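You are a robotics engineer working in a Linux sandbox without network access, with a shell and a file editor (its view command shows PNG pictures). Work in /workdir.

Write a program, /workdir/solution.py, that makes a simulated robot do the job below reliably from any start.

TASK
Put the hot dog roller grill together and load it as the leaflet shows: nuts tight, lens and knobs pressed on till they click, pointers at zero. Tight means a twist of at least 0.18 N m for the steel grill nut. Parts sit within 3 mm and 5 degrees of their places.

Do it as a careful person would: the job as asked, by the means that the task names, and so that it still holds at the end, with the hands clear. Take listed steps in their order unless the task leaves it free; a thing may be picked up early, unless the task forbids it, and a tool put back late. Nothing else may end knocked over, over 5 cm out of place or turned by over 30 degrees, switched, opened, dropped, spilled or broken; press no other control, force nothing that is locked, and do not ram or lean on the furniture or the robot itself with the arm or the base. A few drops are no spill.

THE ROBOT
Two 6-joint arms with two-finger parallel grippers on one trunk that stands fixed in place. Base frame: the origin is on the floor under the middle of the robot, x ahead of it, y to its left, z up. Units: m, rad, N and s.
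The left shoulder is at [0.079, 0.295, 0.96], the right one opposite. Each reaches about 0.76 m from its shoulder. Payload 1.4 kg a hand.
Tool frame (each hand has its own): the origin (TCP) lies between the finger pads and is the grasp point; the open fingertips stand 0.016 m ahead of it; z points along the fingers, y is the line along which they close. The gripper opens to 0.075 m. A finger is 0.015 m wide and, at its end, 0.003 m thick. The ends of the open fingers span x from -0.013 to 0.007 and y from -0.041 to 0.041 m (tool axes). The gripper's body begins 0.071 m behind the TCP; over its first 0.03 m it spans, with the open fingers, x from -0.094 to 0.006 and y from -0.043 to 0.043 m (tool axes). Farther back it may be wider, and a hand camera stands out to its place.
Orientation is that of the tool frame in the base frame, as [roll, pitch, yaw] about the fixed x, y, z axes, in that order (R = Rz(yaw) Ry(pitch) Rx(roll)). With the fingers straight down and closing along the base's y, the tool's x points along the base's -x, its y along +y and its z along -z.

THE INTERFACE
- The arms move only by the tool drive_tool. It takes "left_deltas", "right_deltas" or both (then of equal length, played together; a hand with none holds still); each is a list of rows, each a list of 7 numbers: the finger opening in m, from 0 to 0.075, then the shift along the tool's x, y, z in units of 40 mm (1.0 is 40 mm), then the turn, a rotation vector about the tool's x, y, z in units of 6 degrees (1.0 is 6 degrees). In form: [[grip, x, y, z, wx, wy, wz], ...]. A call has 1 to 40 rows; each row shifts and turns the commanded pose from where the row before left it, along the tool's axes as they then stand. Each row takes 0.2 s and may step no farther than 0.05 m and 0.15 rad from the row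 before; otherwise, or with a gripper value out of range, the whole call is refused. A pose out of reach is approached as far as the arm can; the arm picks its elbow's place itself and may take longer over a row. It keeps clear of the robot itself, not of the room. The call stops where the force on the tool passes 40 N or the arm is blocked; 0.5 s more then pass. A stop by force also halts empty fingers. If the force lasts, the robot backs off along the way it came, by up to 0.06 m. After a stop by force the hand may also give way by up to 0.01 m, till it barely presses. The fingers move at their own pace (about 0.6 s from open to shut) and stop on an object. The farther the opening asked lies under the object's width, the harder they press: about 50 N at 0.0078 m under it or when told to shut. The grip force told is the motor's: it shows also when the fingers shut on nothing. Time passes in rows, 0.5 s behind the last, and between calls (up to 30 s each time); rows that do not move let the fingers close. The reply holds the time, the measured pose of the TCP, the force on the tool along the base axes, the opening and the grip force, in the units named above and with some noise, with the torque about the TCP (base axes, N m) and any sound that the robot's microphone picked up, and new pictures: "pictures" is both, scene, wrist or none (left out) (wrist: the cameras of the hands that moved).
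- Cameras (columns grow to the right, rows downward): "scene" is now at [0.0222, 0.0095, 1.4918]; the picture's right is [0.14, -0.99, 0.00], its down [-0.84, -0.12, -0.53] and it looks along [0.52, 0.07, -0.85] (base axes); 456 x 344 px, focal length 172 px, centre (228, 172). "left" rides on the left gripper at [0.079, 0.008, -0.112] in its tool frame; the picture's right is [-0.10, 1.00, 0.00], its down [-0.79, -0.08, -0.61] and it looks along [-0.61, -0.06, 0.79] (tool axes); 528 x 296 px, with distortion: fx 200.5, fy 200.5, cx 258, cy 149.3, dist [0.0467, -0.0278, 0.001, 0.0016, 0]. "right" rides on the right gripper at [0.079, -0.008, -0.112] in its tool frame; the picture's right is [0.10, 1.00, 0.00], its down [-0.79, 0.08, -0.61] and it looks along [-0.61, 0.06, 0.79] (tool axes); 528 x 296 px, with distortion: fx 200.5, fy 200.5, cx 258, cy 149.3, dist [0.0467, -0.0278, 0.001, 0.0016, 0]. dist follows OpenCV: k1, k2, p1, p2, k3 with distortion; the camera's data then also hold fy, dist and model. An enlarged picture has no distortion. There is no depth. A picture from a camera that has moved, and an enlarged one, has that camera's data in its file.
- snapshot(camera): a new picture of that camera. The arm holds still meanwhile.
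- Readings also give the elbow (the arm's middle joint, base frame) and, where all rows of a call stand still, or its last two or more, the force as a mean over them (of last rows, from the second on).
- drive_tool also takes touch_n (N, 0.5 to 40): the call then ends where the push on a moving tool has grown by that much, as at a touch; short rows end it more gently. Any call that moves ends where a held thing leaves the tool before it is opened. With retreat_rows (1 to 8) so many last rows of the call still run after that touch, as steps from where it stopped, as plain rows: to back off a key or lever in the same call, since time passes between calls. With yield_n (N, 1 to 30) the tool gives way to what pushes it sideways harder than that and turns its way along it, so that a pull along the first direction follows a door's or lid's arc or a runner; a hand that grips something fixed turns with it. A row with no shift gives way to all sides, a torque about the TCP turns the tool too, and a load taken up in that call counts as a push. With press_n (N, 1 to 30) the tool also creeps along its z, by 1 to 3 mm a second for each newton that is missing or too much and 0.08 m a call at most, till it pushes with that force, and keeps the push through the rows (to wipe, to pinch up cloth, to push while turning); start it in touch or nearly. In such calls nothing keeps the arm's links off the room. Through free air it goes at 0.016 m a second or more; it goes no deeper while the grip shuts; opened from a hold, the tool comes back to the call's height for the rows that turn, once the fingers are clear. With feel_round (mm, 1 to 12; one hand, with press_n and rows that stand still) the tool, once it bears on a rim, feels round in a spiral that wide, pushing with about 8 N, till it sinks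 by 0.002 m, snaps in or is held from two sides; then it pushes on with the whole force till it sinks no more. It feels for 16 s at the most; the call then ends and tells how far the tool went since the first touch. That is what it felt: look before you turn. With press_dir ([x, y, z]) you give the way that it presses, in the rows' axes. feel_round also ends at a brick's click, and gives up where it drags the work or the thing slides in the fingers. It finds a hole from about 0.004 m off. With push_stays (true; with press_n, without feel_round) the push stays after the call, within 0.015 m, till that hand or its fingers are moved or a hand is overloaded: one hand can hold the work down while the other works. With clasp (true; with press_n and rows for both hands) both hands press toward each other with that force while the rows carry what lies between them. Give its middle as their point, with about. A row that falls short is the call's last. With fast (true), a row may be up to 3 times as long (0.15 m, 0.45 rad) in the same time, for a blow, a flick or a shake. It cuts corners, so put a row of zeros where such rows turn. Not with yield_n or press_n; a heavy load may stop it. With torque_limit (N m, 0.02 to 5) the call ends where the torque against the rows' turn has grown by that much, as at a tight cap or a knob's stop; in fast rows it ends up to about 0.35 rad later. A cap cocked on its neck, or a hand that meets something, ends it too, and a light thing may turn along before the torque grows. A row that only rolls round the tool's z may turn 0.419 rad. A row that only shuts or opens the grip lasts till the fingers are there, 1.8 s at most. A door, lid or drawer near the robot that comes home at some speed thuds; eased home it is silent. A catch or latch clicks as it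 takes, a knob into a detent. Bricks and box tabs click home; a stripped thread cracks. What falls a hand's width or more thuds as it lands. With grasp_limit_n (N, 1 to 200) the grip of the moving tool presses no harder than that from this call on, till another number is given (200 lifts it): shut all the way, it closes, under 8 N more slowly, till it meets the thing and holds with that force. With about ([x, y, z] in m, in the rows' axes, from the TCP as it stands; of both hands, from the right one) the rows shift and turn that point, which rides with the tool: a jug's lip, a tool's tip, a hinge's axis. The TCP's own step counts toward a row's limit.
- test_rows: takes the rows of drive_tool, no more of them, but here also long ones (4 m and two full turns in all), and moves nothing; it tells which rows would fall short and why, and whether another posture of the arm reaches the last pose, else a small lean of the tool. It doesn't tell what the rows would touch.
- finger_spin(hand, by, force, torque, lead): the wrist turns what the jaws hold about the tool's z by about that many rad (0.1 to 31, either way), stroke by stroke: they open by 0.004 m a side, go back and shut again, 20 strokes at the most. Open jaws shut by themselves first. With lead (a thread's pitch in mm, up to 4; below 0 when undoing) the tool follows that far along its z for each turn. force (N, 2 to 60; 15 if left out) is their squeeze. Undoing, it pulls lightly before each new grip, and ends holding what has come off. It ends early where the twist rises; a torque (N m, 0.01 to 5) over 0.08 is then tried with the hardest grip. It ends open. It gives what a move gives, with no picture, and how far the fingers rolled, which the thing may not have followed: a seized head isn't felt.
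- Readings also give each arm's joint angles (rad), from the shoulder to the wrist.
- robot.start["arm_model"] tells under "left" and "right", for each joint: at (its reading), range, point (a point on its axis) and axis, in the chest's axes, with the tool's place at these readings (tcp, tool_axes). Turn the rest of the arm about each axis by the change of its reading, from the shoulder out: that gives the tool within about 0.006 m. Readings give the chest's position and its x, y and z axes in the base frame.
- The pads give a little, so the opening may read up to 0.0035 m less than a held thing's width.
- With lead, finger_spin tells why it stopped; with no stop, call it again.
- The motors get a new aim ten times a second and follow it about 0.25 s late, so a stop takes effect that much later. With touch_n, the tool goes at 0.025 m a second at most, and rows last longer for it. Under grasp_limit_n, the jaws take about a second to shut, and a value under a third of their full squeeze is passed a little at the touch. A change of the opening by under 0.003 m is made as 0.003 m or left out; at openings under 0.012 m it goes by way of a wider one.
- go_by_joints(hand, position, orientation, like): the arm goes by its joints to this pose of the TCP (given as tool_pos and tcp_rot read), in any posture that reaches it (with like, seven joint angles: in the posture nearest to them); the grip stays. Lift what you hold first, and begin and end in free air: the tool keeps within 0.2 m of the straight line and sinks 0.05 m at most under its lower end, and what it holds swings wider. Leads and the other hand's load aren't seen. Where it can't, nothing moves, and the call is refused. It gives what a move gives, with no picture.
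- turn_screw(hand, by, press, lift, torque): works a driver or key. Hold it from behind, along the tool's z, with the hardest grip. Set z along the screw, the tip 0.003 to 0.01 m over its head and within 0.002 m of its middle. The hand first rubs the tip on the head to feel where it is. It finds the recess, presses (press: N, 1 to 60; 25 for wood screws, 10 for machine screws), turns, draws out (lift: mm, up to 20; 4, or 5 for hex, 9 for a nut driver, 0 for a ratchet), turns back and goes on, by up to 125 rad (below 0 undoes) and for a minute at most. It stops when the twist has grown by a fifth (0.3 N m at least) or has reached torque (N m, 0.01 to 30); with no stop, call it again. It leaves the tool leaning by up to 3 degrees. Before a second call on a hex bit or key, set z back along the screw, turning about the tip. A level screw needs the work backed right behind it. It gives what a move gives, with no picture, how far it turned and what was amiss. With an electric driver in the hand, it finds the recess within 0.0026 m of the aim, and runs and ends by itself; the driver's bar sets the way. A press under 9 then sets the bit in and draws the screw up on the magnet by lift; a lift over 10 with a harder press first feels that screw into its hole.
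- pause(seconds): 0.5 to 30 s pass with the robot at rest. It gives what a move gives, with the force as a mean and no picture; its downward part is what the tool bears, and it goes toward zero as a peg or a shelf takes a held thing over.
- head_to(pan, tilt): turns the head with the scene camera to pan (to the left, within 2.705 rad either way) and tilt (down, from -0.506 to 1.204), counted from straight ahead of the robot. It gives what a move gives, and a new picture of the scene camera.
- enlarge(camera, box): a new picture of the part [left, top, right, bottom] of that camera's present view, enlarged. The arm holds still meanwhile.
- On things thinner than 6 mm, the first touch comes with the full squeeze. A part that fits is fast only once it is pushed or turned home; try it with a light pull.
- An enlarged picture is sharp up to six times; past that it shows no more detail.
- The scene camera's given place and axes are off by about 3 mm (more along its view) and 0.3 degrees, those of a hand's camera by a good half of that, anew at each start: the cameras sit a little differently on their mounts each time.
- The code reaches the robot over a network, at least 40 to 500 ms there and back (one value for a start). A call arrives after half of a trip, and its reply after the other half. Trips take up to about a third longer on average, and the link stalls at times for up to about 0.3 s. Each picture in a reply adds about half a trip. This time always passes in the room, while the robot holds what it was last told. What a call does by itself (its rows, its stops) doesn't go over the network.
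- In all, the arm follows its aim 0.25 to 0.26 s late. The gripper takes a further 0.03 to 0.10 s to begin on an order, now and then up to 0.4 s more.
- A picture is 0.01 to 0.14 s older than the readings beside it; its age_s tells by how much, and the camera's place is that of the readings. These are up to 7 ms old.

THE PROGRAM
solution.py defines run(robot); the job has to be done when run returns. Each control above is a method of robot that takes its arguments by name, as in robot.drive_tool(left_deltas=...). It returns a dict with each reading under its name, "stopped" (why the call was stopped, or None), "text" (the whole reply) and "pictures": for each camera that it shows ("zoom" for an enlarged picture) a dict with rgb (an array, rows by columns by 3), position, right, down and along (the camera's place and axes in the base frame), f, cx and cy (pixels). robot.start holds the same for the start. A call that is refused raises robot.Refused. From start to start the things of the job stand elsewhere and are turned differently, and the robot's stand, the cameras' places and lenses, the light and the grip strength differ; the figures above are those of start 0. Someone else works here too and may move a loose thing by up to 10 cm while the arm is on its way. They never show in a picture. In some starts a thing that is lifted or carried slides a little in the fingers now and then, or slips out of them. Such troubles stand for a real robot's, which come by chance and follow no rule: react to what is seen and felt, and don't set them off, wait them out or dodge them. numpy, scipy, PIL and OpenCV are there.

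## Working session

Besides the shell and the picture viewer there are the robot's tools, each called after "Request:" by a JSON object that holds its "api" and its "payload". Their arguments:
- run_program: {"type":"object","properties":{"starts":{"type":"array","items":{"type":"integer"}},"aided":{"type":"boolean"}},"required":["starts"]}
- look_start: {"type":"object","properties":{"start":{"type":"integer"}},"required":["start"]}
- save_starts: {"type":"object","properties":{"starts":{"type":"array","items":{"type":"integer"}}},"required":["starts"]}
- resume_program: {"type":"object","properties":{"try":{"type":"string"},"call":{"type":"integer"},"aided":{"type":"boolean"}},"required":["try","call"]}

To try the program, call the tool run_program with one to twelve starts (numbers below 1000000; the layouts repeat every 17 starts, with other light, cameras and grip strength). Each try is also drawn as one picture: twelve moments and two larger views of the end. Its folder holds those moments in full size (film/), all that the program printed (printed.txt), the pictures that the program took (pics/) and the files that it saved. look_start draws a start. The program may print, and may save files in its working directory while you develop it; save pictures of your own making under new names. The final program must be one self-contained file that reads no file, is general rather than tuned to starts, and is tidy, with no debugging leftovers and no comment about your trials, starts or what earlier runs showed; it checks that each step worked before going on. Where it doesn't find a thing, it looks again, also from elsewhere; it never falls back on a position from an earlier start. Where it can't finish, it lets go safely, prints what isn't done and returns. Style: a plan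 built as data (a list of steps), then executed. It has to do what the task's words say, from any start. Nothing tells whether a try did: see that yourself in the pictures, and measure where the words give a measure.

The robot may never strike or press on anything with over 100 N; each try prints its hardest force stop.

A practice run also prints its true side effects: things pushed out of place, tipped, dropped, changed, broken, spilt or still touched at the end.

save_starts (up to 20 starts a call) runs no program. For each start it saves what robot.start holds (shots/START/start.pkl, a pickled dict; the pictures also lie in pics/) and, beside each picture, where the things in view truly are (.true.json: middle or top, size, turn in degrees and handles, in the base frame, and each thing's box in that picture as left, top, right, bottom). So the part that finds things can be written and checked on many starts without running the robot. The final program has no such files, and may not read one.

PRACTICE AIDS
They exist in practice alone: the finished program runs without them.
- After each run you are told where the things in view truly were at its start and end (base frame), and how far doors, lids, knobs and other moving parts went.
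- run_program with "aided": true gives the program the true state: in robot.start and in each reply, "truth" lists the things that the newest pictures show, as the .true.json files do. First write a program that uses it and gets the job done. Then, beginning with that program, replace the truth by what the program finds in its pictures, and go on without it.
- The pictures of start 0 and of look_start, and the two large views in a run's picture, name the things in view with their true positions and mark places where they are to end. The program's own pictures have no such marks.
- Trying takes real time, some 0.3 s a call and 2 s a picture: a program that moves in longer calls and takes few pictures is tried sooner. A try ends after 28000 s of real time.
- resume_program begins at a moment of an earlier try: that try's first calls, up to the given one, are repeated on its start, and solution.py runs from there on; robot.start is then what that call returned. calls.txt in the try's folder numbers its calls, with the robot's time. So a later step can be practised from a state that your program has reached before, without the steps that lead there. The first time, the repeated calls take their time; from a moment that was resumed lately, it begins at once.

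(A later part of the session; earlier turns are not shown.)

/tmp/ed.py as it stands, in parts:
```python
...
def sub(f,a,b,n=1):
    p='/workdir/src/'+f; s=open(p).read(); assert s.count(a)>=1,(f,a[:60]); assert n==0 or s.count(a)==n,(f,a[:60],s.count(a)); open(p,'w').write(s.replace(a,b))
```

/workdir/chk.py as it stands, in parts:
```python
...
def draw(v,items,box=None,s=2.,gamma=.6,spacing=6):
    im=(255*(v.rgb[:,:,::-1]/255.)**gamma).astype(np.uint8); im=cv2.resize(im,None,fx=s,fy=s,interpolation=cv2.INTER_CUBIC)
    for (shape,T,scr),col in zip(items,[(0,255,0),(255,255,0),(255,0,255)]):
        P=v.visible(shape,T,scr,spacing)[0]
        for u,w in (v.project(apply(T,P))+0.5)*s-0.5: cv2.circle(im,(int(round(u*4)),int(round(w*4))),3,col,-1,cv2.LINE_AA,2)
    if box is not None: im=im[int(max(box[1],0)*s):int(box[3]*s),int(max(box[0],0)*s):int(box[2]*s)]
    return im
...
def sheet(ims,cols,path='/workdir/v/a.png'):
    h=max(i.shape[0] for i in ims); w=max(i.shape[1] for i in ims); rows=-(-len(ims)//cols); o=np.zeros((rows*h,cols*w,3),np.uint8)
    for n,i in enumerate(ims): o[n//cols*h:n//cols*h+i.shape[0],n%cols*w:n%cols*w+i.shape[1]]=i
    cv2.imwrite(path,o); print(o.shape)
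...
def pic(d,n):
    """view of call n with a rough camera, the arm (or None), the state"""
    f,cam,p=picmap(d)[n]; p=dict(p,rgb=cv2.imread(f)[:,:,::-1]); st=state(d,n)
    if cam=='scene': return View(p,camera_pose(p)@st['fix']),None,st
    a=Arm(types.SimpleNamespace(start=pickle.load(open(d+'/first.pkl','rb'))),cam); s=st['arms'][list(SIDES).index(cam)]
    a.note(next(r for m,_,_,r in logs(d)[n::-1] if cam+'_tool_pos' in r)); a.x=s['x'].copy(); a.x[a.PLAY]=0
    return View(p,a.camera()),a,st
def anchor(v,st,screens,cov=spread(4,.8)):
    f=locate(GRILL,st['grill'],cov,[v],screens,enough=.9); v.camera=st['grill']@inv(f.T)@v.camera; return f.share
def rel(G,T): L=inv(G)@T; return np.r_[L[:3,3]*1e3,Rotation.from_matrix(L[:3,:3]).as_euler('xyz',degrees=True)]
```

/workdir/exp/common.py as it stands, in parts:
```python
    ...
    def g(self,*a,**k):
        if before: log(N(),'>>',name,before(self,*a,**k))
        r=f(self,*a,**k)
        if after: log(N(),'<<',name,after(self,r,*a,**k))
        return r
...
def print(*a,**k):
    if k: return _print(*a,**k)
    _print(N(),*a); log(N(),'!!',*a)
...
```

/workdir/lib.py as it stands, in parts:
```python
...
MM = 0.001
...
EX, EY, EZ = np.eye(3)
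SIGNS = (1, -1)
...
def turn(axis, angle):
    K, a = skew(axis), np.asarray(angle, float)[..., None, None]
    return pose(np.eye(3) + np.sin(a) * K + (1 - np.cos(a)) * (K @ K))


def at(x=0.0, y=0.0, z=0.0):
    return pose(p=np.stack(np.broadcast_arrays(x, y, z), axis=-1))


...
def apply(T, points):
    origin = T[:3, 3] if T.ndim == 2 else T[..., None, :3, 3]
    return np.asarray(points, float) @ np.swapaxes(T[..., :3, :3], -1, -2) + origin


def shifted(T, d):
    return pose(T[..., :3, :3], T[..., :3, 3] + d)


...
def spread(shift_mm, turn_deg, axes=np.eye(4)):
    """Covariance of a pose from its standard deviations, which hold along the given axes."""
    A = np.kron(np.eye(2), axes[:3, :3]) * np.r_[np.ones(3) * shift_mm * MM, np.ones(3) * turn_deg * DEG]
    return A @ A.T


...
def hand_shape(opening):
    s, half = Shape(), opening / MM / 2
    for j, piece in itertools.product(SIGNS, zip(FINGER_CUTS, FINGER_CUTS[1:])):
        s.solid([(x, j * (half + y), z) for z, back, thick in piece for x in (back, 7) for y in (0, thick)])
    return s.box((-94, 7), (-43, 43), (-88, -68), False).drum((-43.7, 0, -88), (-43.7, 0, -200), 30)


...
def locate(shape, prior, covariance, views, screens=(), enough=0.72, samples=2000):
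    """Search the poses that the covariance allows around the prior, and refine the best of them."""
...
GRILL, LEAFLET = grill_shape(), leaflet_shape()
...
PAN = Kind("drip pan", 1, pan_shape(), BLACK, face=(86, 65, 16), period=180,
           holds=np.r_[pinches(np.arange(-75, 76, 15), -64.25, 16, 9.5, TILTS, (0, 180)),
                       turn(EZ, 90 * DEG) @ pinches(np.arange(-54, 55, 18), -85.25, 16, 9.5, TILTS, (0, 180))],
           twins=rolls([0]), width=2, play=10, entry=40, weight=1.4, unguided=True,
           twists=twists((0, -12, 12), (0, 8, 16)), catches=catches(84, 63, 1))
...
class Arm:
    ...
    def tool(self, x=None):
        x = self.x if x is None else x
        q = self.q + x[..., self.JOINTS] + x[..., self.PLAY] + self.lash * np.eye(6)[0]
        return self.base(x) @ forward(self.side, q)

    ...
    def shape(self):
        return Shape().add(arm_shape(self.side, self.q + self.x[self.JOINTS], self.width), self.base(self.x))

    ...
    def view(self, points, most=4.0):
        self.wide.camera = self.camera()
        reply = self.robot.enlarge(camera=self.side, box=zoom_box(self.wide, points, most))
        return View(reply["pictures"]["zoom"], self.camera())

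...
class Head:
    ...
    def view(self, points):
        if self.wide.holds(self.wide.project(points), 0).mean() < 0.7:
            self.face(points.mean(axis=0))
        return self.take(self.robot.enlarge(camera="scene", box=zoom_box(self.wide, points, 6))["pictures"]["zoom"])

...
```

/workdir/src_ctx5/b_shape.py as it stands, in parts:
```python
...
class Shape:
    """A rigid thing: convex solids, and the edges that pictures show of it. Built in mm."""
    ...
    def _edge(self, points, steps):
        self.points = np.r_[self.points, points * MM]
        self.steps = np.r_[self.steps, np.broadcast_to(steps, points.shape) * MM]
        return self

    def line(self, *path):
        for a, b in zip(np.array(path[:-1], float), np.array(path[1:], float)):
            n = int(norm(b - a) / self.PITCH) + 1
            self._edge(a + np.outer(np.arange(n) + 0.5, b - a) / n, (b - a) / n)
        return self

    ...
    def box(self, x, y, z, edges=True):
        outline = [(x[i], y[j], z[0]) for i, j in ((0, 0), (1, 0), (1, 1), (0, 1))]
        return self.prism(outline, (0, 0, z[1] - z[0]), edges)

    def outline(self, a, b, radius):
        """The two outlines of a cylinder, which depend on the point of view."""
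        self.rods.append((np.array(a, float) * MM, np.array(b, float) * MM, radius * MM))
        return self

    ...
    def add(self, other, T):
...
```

View /workdir/v/a.png

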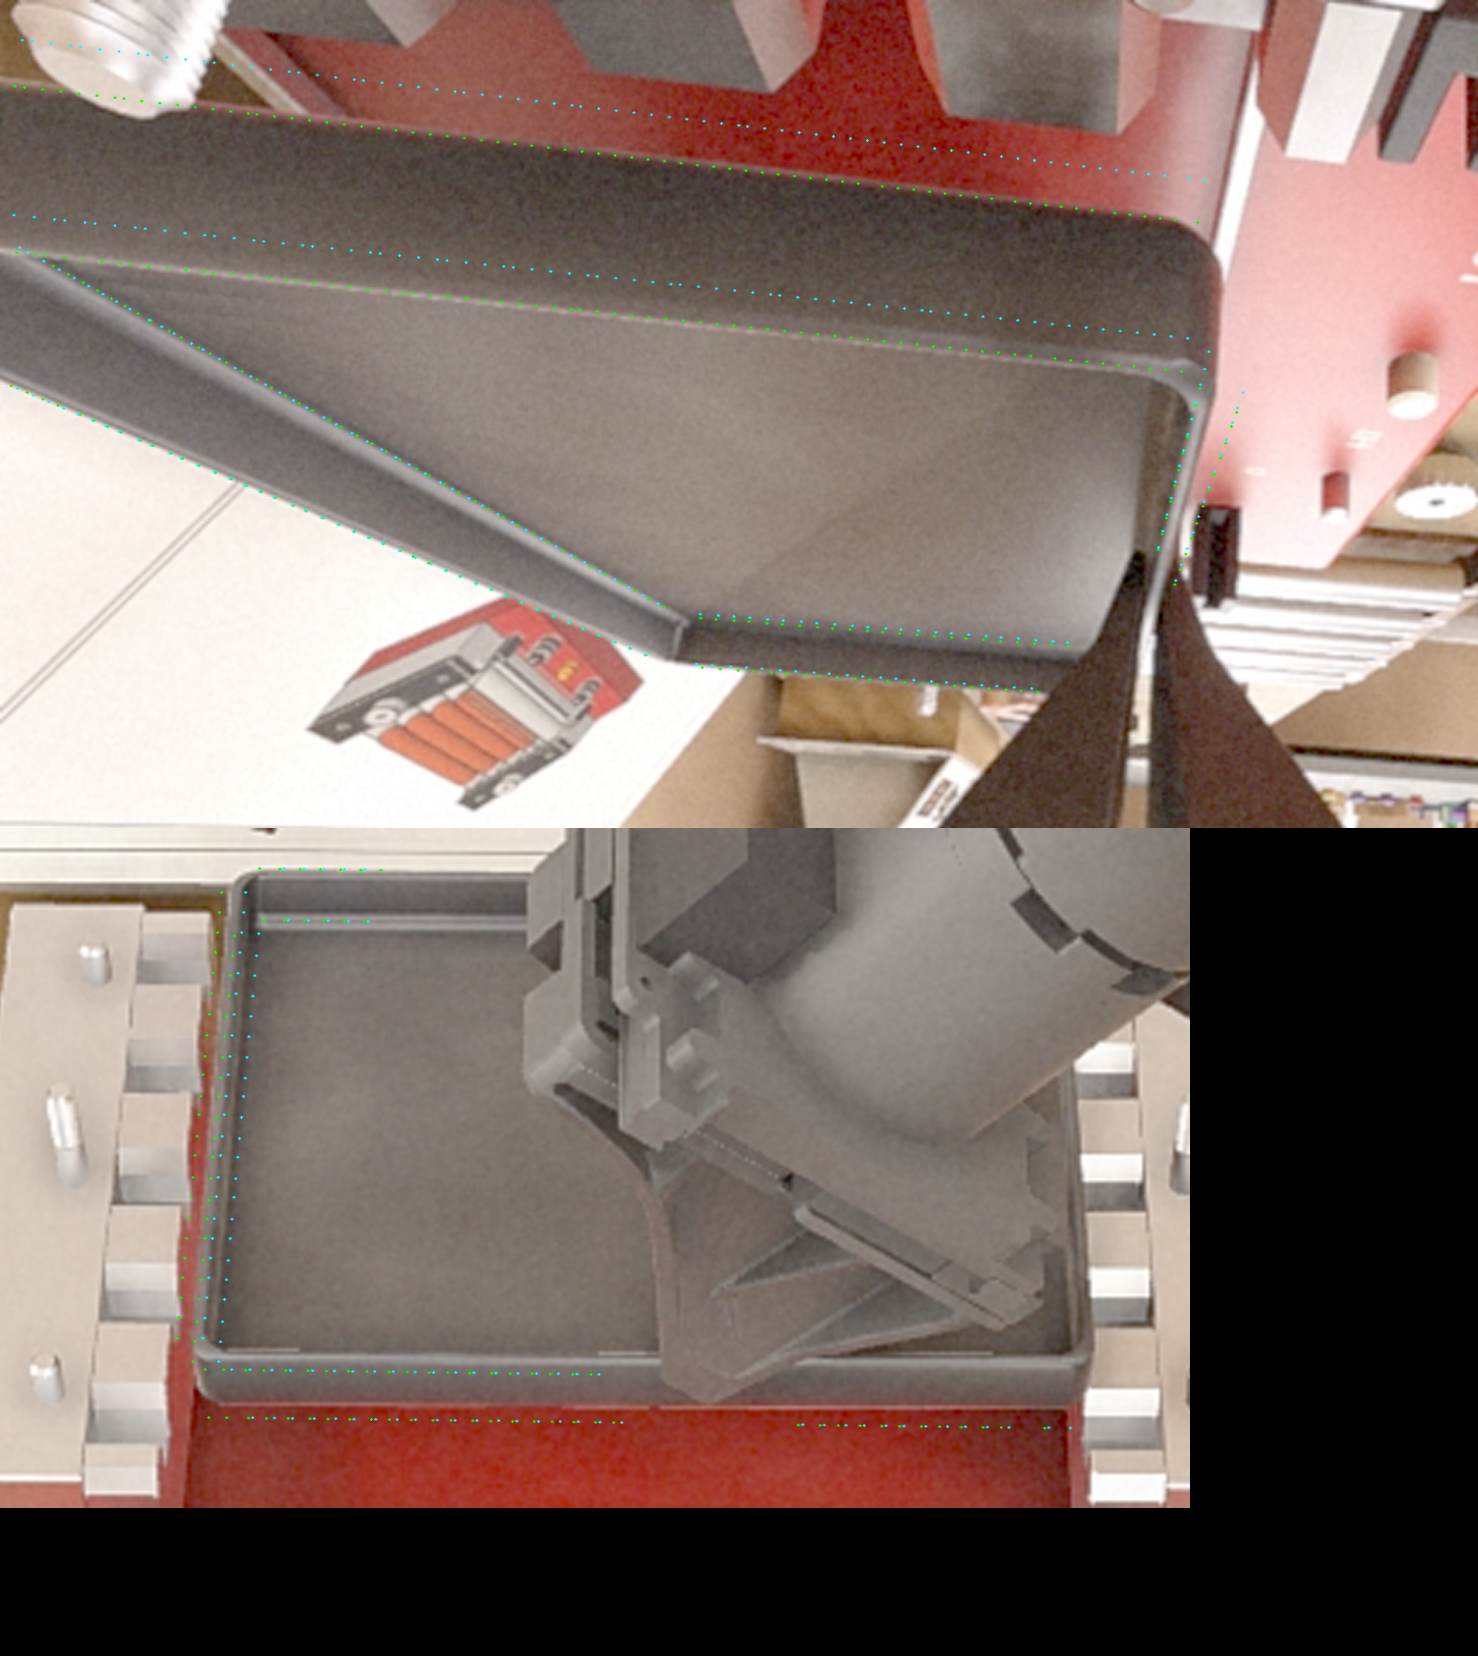

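```bash
cd /workdir && sed -n 1,116p src/b_shape.py; ls -d runs/01[5-7]*; grep -n "SEE . pan" runs/017*/trace.txt runs/019_start19/trace.txt | cut -c1-110 | head -30
```

```text
# ---------------------------------------------------------------- shapes

class Shape:
    """A rigid thing: convex solids, and the edges that pictures show of it. Built in mm."""

    PITCH = 0.7

    def __init__(self):
        self.solids, self.corners, self.rods, self.balls = [], [], [], []
        self.points, self.steps = np.zeros((0, 3)), np.zeros((0, 3))

    def solid(self, corners):
        corners = np.asarray(corners, float) * MM
        planes = ConvexHull(corners).equations
        self.solids.append(planes[np.unique(planes.round(5), axis=0, return_index=True)[1]])
        self.corners.append(corners)
        return self

    def _edge(self, points, steps):
        self.points = np.r_[self.points, points * MM]
        self.steps = np.r_[self.steps, np.broadcast_to(steps, points.shape) * MM]
        return self

    def line(self, *path):
        for a, b in zip(np.array(path[:-1], float), np.array(path[1:], float)):
            n = int(norm(b - a) / self.PITCH) + 1
            self._edge(a + np.outer(np.arange(n) + 0.5, b - a) / n, (b - a) / n)
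        return self

    def ring(self, centre, radius, axis=EZ):
        u, v = across(axis)
        n = int(2 * np.pi * radius / self.PITCH * 2) + 1
        t = np.arange(n)[:, None] * 2 * np.pi / n
        return self._edge(np.array(centre) + radius * (np.cos(t) * u + np.sin(t) * v),
                          (np.cos(t) * v - np.sin(t) * u) * 2 * np.pi * radius / n)

    def prism(self, outline, along, edges=True):
        a = np.asarray(outline, float)
        b = a + along
        if edges:
            self.line(*a, a[0]).line(*b, b[0])
            for p, q in zip(a, b):
                self.line(p, q)
        return self.solid(np.r_[a, b])

    def box(self, x, y, z, edges=True):
        outline = [(x[i], y[j], z[0]) for i, j in ((0, 0), (1, 0), (1, 1), (0, 1))]
        return self.prism(outline, (0, 0, z[1] - z[0]), edges)

    def outline(self, a, b, radius):
        """The two outlines of a cylinder, which depend on the point of view."""
        self.rods.append((np.array(a, float) * MM, np.array(b, float) * MM, radius * MM))
        return self

    def drum(self, a, b, radius, end_radius=None):
        u, v = across(np.subtract(b, a))
        t = np.linspace(0, 2 * np.pi, 16 if radius > 6 else 8, endpoint=False)[:, None]
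        circle = np.cos(t) * u + np.sin(t) * v
        return self.solid(np.r_[radius * circle + a, (end_radius or radius) * circle + b])

    def rod(self, a, b, radius):
        return self.outline(a, b, radius).drum(a, b, radius)

    def ball(self, centre, radius, side):
        """The outline of the half of a ball that lies toward side."""
        self.balls.append((np.array(centre, float) * MM, radius * MM, np.array(side, float)))
        return self

    def add(self, other, T):
        for planes, corners in zip(other.solids, other.corners):
            normals = planes[:, :3] @ T[:3, :3].T
            self.solids.append(np.c_[normals, planes[:, 3] - normals @ T[:3, 3]])
            self.corners.append(apply(T, corners))
        self.rods += [(apply(T, a), apply(T, b), radius) for a, b, radius in other.rods]
        self.balls += [(apply(T, centre), radius, T[:3, :3] @ side) for centre, radius, side in other.balls]
        return self._edge(apply(T, other.points) / MM, other.steps @ T[:3, :3].T / MM)

    def edges(self, eye):
        """Points on all edges and outlines as seen from eye, and the steps between them."""
        points, steps = [self.points], [self.steps]
        for a, b, radius in self.rods:
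            axis = unit(b - a)
            out = eye - a - (eye - a) @ axis * axis
            k = radius / max(norm(out), radius)
            n = int(norm(b - a) / MM / self.PITCH) + 1
            for sign in (1, -1):
                rim = radius * (k * unit(out) + sign * np.sqrt(1 - k * k) * np.cross(axis, unit(out)))
                points.append(a + rim + np.outer(np.arange(n) + 0.5, b - a) / n)
                steps.append(np.tile((b - a) / n, (n, 1)))
        for centre, radius, side in self.balls:
            k = min(radius / norm(eye - centre), 1.0)
            u, v = across(eye - centre)
            t = np.linspace(0, 2 * np.pi, 96, endpoint=False)[:, None]
            r = radius * np.sqrt(1 - k * k)
            rim = radius * k * unit(eye - centre) + r * (np.cos(t) * u + np.sin(t) * v)
            points.append(centre + rim)
            steps.append((np.cos(t) * v - np.sin(t) * u) * r * 2 * np.pi / 96 * (rim @ side > 0)[:, None])
        return np.concatenate(points), np.concatenate(steps)

    def surface(self):
        """Points spread over the edges and corners."""
        return np.concatenate([self.edges(EZ)[0][::14], *[corners[::2] for corners in self.corners]])

    def hides(self, eye, points, margin):
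        """Which points the solids, grown by margin, hide from the eye."""
        hidden = np.zeros(len(points), bool)
        rays = points - eye
        for planes in self.solids:
            room = margin - planes[:, :3] @ eye - planes[:, 3]
            rate = rays @ planes[:, :3].T
            t = room / np.where(np.abs(rate) < 1e-12, 1e-12, rate)
            enter = np.where(rate < 0, t, 0).max(axis=1, initial=0)
            leave = np.where(rate >= 0, t, 1).min(axis=1, initial=1)
            hidden |= enter < leave
        return hidden

runs/015_start3
runs/015_start7
runs/015_start9
runs/016_start10
runs/016_start11
runs/016_start7
runs/017_start2
runs/017_start6
runs/017_start7
runs/017_start2/trace.txt:16:#25 SEE l pan ok share 0.63 n 151 off [10.2 1.9 7.3 -0.1 -0.9 0.4] sd [0.32 0.79 
runs/017_start2/trace.txt:31:#39 SEE l pan ok share 0.69 n 217 off [4.7 1.9 0.6 -0.4 -0.1 -0.3] sd [0.84 0.28 
runs/017_start2/trace.txt:45:#52 SEE l pan ok share 0.70 n 176 off [3.5 -3.3 0.1 -0.1 0.1 -0.4] sd [0.18 0.52 
runs/017_start2/trace.txt:59:#65 SEE l pan ok share 0.59 n 310 off [3.5 1.4 1.9 0.4 0.1 0.3] sd [0.40 0.11 0.3
runs/017_start2/trace.txt:64:#70 SEE l pan ok share 0.75 n 350 off [0.5 1.3 -1.8 0.0 0.7 -0.2] sd [0.27 0.08 0
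runs/017_start2/trace.txt:66:#72 SEE l pan ok share 0.65 n 257 off [0.1 -0.0 -0.2 0.2 0.2 0.0] sd [0.16 0.29 0
runs/017_start2/trace.txt:70:#75 SEE l pan ok share 0.75 n 259 off [-0.1 0.2 0.1 0.1 0.0 0.0] sd [0.14 0.24 0.
runs/017_start2/trace.txt:86:#89 SEE l pan ok share 0.72 n 257 off [-0.1 0.2 -0.5 0.7 0.6 0.0] sd [0.15 0.25 0
runs/017_start2/trace.txt:90:#92 SEE l pan ok share 0.76 n 257 off [0.1 -0.0 -0.0 -0.0 -0.1 0.0] sd [0.13 0.21
runs/017_start6/trace.txt:15:#24 SEE r pan ok share 0.68 n 313 off [1.6 -0.5 -0.6 0.1 0.2 0.6] sd [0.22 0.11 0
runs/017_start6/trace.txt:21:#30 SEE r pan ok share 0.63 n 368 off [0.8 1.2 0.1 0.2 0.3 0.2] sd [0.25 0.16 0.1
runs/017_start6/trace.txt:23:#32 SEE r pan ok share 0.72 n 325 off [0.2 1.2 -0.5 -0.0 -0.1 -0.2] sd [0.17 0.21
runs/017_start6/trace.txt:27:#35 SEE r pan ok share 0.76 n 316 off [0.1 0.1 0.0 0.1 0.0 -0.1] sd [0.15 0.20 0.
runs/017_start7/trace.txt:15:#24 SEE r pan ok share 0.74 n 248 off [6.4 -6.3 -4.0 -0.2 0.1 0.2] sd [0.86 0.20 
runs/017_start7/trace.txt:22:#31 SEE r pan ok share 0.55 n 332 off [-4.3 -0.1 0.1 -0.3 -0.1 0.4] sd [0.20 0.11
runs/017_start7/trace.txt:24:#33 SEE r pan ok share 0.64 n 184 off [0.1 -0.3 -0.7 0.0 0.0 -0.0] sd [0.16 0.36 
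runs/017_start7/trace.txt:30:#38 SEE r pan ok share 0.56 n 183 off [0.2 -0.3 -0.2 -0.2 -0.2 0.0] sd [0.22 0.33
runs/017_start7/trace.txt:46:#52 SEE r pan ok share 0.55 n 184 off [-0.1 0.1 0.2 -0.1 -0.1 0.0] sd [0.21 0.29 
runs/017_start7/trace.txt:52:#57 SEE r pan ok share 0.62 n 185 off [-0.0 0.6 0.5 -0.1 -0.0 -0.0] sd [0.10 0.32
runs/017_start7/trace.txt:71:#74 SEE r pan ok share 0.60 n 184 off [0.0 -0.1 -0.3 -0.0 -0.0 -0.0] sd [0.10 0.3
runs/017_start7/trace.txt:77:#79 SEE r pan ok share 0.59 n 186 off [0.0 0.1 0.0 0.1 -0.0 -0.0] sd [0.10 0.35 0
runs/017_start7/trace.txt:96:#96 SEE r pan ok share 0.55 n 186 off [0.0 -0.2 -0.0 -0.1 -0.0 -0.0] sd [0.10 0.3
runs/017_start7/trace.txt:102:#101 SEE r pan ok share 0.60 n 186 off [0.0 -0.1 -0.0 -0.1 -0.0 -0.0] sd [0.10 0
runs/017_start7/trace.txt:122:#119 SEE r pan ok share 0.65 n 185 off [-0.0 0.1 0.0 0.1 0.1 -0.0] sd [0.18 0.34
runs/017_start7/trace.txt:128:#124 SEE r pan ok share 0.51 n 159 off [1.0 -1.5 -1.6 -5.8 -4.6 1.0] sd [0.20 0.
runs/017_start7/trace.txt:144:#138 SEE r pan ok share 0.52 n 155 off [0.3 -0.4 -0.4 -0.7 -0.6 0.1] sd [0.16 0.
runs/017_start7/trace.txt:150:#143 SEE r pan ok share 0.68 n 153 off [-0.2 0.9 1.6 0.3 0.0 0.0] sd [0.08 0.23 
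runs/017_start7/trace.txt:168:#159 SEE r pan ok share 0.63 n 151 off [0.0 -0.1 -0.3 0.0 0.0 -0.0] sd [0.08 0.2
runs/017_start7/trace.txt:174:#164 SEE r pan ok share 0.67 n 153 off [0.0 -0.1 -0.2 -0.0 0.0 -0.0] sd [0.08 0.
runs/017_start7/trace.txt:191:#179 SEE r pan ok share 0.65 n 153 off [0.0 0.0 -0.1 0.1 0.0 -0.0] sd [0.07 0.25
```

```bash
cd /workdir && cp -r src src_ctx6 && cat /tmp/ed.py && python3 - <<'EOF'
import sys; sys.path.insert(0,'/tmp')
from ed import sub
sub('b_shape.py','''    def outline(self, a, b, radius):
        """The two outlines of a cylinder, which depend on the point of view."""
        self.rods.append((np.array(a, float) * MM, np.array(b, float) * MM, radius * MM))
''','''    def outline(self, a, b, radius, side=(0, 0, 0)):
        """The outlines of a cylinder, which depend on the point of view; of its half toward side, if that is given."""
        self.rods.append((np.array(a, float) * MM, np.array(b, float) * MM, radius * MM, np.array(side, float)))
''')
sub('b_shape.py','''        self.rods += [(apply(T, a), apply(T, b), radius) for a, b, radius in other.rods]
        self.balls += [(apply(T, centre), radius, T[:3, :3] @ side) for centre, radius, side in other.balls]
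        return self._edge(apply(T, other.points) / MM, other.steps @ T[:3, :3].T / MM)
''','''        return self
''')
sub('b_shape.py','''    def add(self, other, T):
''','''    def add(self, other, T):
        """Take in the solids of another shape at T."""
''')
sub('b_shape.py','for a, b, radius in self.rods:','for a, b, radius, side in self.rods:')
sub('b_shape.py','steps.append(np.tile((b - a) / n, (n, 1)))','steps.append(np.tile((b - a) / n * (rim @ side >= 0), (n, 1)))')
EOF
grep -n "\.add(" src/*.py | cut -c1-170; sh mklib.sh
cat > pf.py <<'EOF'
from chk import *
def pan(rb=3,rr=1,ins=0,floor=None,dz=0):
    s = Shape().box((-82, 82), (-61, 61), (0.3, 2), False)
    for j in SIGNS:
        s.box((-83, 83), (j * 63.5, j * 64.8), (rb, 15), False).box((j * 84.5, j * 85.8), (-62, 62), (rb, 15), False)
        for r, z, side, i in ((rr,16-rr+dz,1,rr),(rb,rb,-1,rb+ins)):
            s.outline((-80, j*(65-i), z), (80, j*(65-i), z), r, side*EZ+(side<0)*j*EY).outline((j*(86-i), -59, z), (j*(86-i), 59, z), r, side*EZ+(side<0)*j*EX)
        if floor:
            i,z=floor; s.line((-80, j * (65 - i), z), (80, j * (65 - i), z)).line((j * (86 - i), -59, z), (j * (86 - i), 59, z))
    return s
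D=[]
for d,a,b in (('runs/019_start17',57,58),('runs/019_start23',35,36),('runs/019_start24',35,36),('runs/019_start24',58,59)):
    v,arm,st=pic(d,a); G=st['grill']; T=G@at(.0265,0,.09)@turn(EZ,-np.pi/2); scr=[(hand_shape(arm.width),arm.tool(),.002)]
    s1=anchor(v,st,scr+[(PAN.shape,T,.003)]); w,_,_=pic(d,b); w.screens=[(arm.shape(),np.eye(4),.008)]; s2=anchor(w,st,[(PAN.shape,T,.003)],spread(2,.3)); v.screens=scr
    D.append((v,w,G,T))
if __name__=='__main__':
  for kw in (dict(rb=2),dict(rb=3),dict(rb=4),dict(rb=5)):
    sh=pan(**kw); print(kw)
    for v,w,G,T in D:
        T=shifted(T,(0,-.003,.003)); scr=[(GRILL,G,0)]
        f=locate(sh,T,spread(3,1),[v],scr,enough=1); g=locate(sh,T,spread(3,1),[v,w],scr,enough=1); h=locate(sh,g.T,spread((1,2,.5),.3),[w],scr,enough=1)
        print(f'  hand {f.share:.2f}',rel(G,f.T),f'both {g.share:.2f}',rel(G,g.T)[:3],f'head {h.share:.2f}',rel(G,h.T)[:3])
EOF
python3 pf.py
```

```text
import re
def sub(f,a,b,n=1):
    p='/workdir/src/'+f; s=open(p).read(); assert s.count(a)>=1,(f,a[:60]); assert n==0 or s.count(a)==n,(f,a[:60],s.count(a)); open(p,'w').write(s.replace(a,b))
src/e_kinematics.py:74:    s = Shape().add(hand_shape(opening).drum((0, 0, -115), (100, 0, -115), 30), tool)
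src/f_kinds.py:135:    return (np.abs(apply(inv(T), spots)[:, :2]) < np.add(kind.face[:2], 14) * MM).all(axis=1)
src/g_arm.py:69:        return Shape().add(arm_shape(self.side, self.q + self.x[self.JOINTS], self.width), self.base(self.x))
src/j_job.py:30:            best = np.argmin(np.add(hidden, (0, 0.01, 0.02)))
{'rb': 2}
  hand 0.86 [ 27.73  -1.69  90.07  -0.15   0.05 -89.81] both 0.76 [28.01 -2.36 90.34] head 0.87 [28.23 -3.02 90.31]
  hand 0.82 [ 25.68  -2.06  90.81  -0.35   0.01 -89.7 ] both 0.79 [27.08 -1.68 90.65] head 0.83 [26.95  0.38 90.6 ]
  hand 0.86 [ 27.15  -3.47  88.83  -0.9   -0.42 -90.17] both 0.83 [26.78 -4.32 89.35] head 0.82 [27.09 -4.06 89.43]
  hand 0.87 [ 26.78  -2.26  93.54  -0.47  -0.06 -89.87] both 0.81 [26.57 -2.6  93.72] head 0.72 [26.32 -2.68 93.71]
{'rb': 3}
  hand 0.87 [ 29.61  -1.34  89.56  -0.05   0.34 -90.09] both 0.78 [29.46 -1.01 89.41] head 0.80 [29.23 -2.83 89.34]
  hand 0.80 [ 24.83  -3.85  91.39  -0.9   -0.24 -88.87] both 0.76 [27.58 -1.16 90.09] head 0.74 [27.49  0.6  90.08]
  hand 0.90 [ 27.92  -4.02  89.14  -1.56  -0.48 -89.31] both 0.88 [27.81 -3.85 89.02] head 0.93 [27.64 -3.93 89.02]
  hand 0.90 [ 27.72  -2.43  93.64  -0.94  -0.07 -89.23] both 0.83 [26.5  -2.68 93.76] head 0.72 [26.39 -2.76 93.76]
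{'rb': 4}
  hand 0.88 [ 28.89  -2.82  90.08  -0.54   0.13 -89.36] both 0.85 [28.01 -3.   90.23] head 0.79 [28.   -2.95 90.24]
  hand 0.85 [ 26.02  -3.13  90.75  -0.26   0.15 -89.99] both 0.82 [25.96 -3.38 90.89] head 0.80 [26.05 -3.43 90.89]
  hand 0.85 [ 26.27  -5.34  89.83  -1.7   -0.72 -89.11] both 0.79 [26.76 -4.19 89.25] head 0.85 [26.71 -4.06 89.26]
  hand 0.85 [ 26.39  -3.75  94.37  -1.31  -0.26 -88.74] both 0.77 [26.48 -2.69 93.75] head 0.83 [26.4  -4.59 93.72]
{'rb': 5}
  hand 0.85 [ 26.79  -4.82  90.81  -0.82  -0.17 -88.93] both 0.77 [27.13 -4.8  90.79] head 0.69 [27.11 -3.06 90.85]
  hand 0.86 [ 25.14  -4.68  91.31  -0.76  -0.03 -89.17] both 0.73 [25.79 -3.69 90.89] head 0.68 [25.7  -3.44 90.91]
  hand 0.77 [ 25.87  -6.81  90.56  -2.12  -0.98 -88.57] both 0.76 [26.73 -4.24 89.29] head 0.84 [26.85 -4.04 89.34]
  hand 0.78 [ 27.88  -2.05  93.46  -0.79   0.01 -89.42] both 0.71 [26.5  -2.64 93.73] head 0.84 [26.17 -4.57 93.66]
```

```bash
cd /workdir && python3 - <<'EOF'
from pf import *
ims=[]
for kw in (dict(rb=3.6),dict(rb=3.6,rr=.8),dict(rb=3.6,rr=1.3),dict(rb=3.6,floor=(2,4)),dict(rb=3.6,floor=(2.2,3))):
    sh=pan(**kw); print(kw)
    for v,w,G,T in D:
        T=shifted(T,(0,-.003,.003)); scr=[(GRILL,G,0)]
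        f=locate(sh,T,spread(3,1),[v],scr,enough=1); g=locate(sh,f.T,spread(1.5,.5),[v,w],scr,enough=1); h=locate(sh,f.T,spread((.7,1.7,.6),.4),[w],scr)
        print(f'  hand {f.share:.2f}',rel(G,f.T),f'both {g.share:.2f}',rel(G,g.T)[:3],f'head {h.share:.2f}',rel(G,h.T)[:3])
        if len(kw)==1: ims+=[draw(v,[(sh,g.T,scr)],(0,0,528,296),1.6,.5),draw(w,[(sh,g.T,scr)],(40,0,420,213),2.2,.5)]
sheet(ims[:6],2)
EOF
```

```text
{'rb': 3.6}
  hand 0.88 [ 28.    -2.47  90.    -0.04   0.18 -90.07] both 0.83 [27.94 -2.79 90.15] head 0.83 [28.03 -2.94 89.95]
  hand 0.86 [ 27.5   -2.18  90.4   -0.34   0.28 -89.86] both 0.79 [27.3  -2.14 90.38] head 0.71 [26.93 -0.81 90.06]
  hand 0.88 [ 26.47  -4.9   89.58  -1.52  -0.65 -89.33] both 0.83 [26.57 -4.75 89.54] head 0.94 [26.67 -4.08 89.77]
  hand 0.87 [ 26.3   -3.33  94.07  -0.92  -0.24 -89.26] both 0.79 [26.3  -3.12 93.98] head 0.81 [26.15 -4.63 93.97]
{'rb': 3.6, 'rr': 0.8}
  hand 0.88 [ 27.7   -2.78  90.16  -0.26   0.09 -89.76] both 0.84 [27.74 -2.91 90.22] head 0.80 [27.85 -3.   90.2 ]
  hand 0.84 [ 26.05  -2.8   90.68  -0.26   0.14 -89.99] both 0.79 [26.01 -3.15 90.85] head 0.77 [26.24 -3.41 90.73]
  hand 0.86 [ 26.55  -5.1   89.92  -1.97  -0.66 -88.75] both 0.82 [27.33 -4.32 89.43] head 0.94 [26.44 -4.09 89.91]
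  hand 0.83 [ 26.11  -3.63  94.29  -1.11  -0.38 -89.01] both 0.77 [26.08 -4.04 94.49] head 0.83 [26.01 -4.68 94.22]
{'rb': 3.6, 'rr': 1.3}
  hand 0.86 [ 29.6   -1.75  89.63  -0.03   0.37 -90.11] both 0.75 [29.28 -1.69 89.6 ] head 0.89 [28.87 -2.76 89.12]
  hand 0.82 [ 27.78  -1.67  90.16   0.01   0.39 -90.21] both 0.74 [27.5  -1.62 90.09] head 0.75 [27.28 -0.58 89.83]
  hand 0.90 [ 26.72  -4.7   89.35  -1.25  -0.51 -89.7 ] both 0.85 [26.7  -4.52 89.28] head 0.86 [26.63 -4.02 89.33]
  hand 0.89 [ 26.53  -3.1   93.84  -0.63  -0.09 -89.6 ] both 0.82 [26.42 -2.86 93.71] head 0.84 [26.24 -4.51 93.64]
{'rb': 3.6, 'floor': (2, 4)}
  hand 0.67 [ 26.53  -2.74  90.22   0.34   0.18 -90.52] both 0.70 [28.02 -2.66 90.09] head 0.68 [27.4  -1.63 90.65]
  hand 0.71 [ 27.59  -2.16  90.38  -0.3    0.28 -89.95] both 0.68 [27.36 -2.   90.33] head 0.73 [27.01 -1.7  90.02]
  hand 0.73 [ 26.66  -4.94  89.6   -1.42  -0.67 -89.46] both 0.69 [26.64 -4.86 89.6 ] head 0.74 [26.83 -4.01 89.72]
  hand 0.71 [ 26.6   -3.47  94.1   -0.74  -0.29 -89.48] both 0.67 [26.5  -3.18 93.95] head 0.71 [26.29 -0.98 93.98]
{'rb': 3.6, 'floor': (2.2, 3)}
  hand 0.77 [ 27.42  -2.25  89.89  -0.34   0.2  -89.64] both 0.71 [27.72 -2.84 90.13] head 0.67 [27.75 -1.28 90.09]
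  hand 0.73 [ 26.78  -1.79  90.28  -0.68   0.35 -89.29] both 0.70 [26.86 -1.63 90.21] head 0.68 [26.63 -1.29 90.22]
  hand 0.77 [ 26.51  -4.98  89.44  -1.5   -0.77 -89.36] both 0.72 [26.63 -4.95 89.45] head 0.75 [26.8  -4.07 89.62]
  hand 0.76 [ 26.25  -3.42  93.99  -0.94  -0.34 -89.22] both 0.71 [26.34 -3.07 93.84] head 0.76 [26.14 -0.69 93.97]
(1419, 1688, 3)
```

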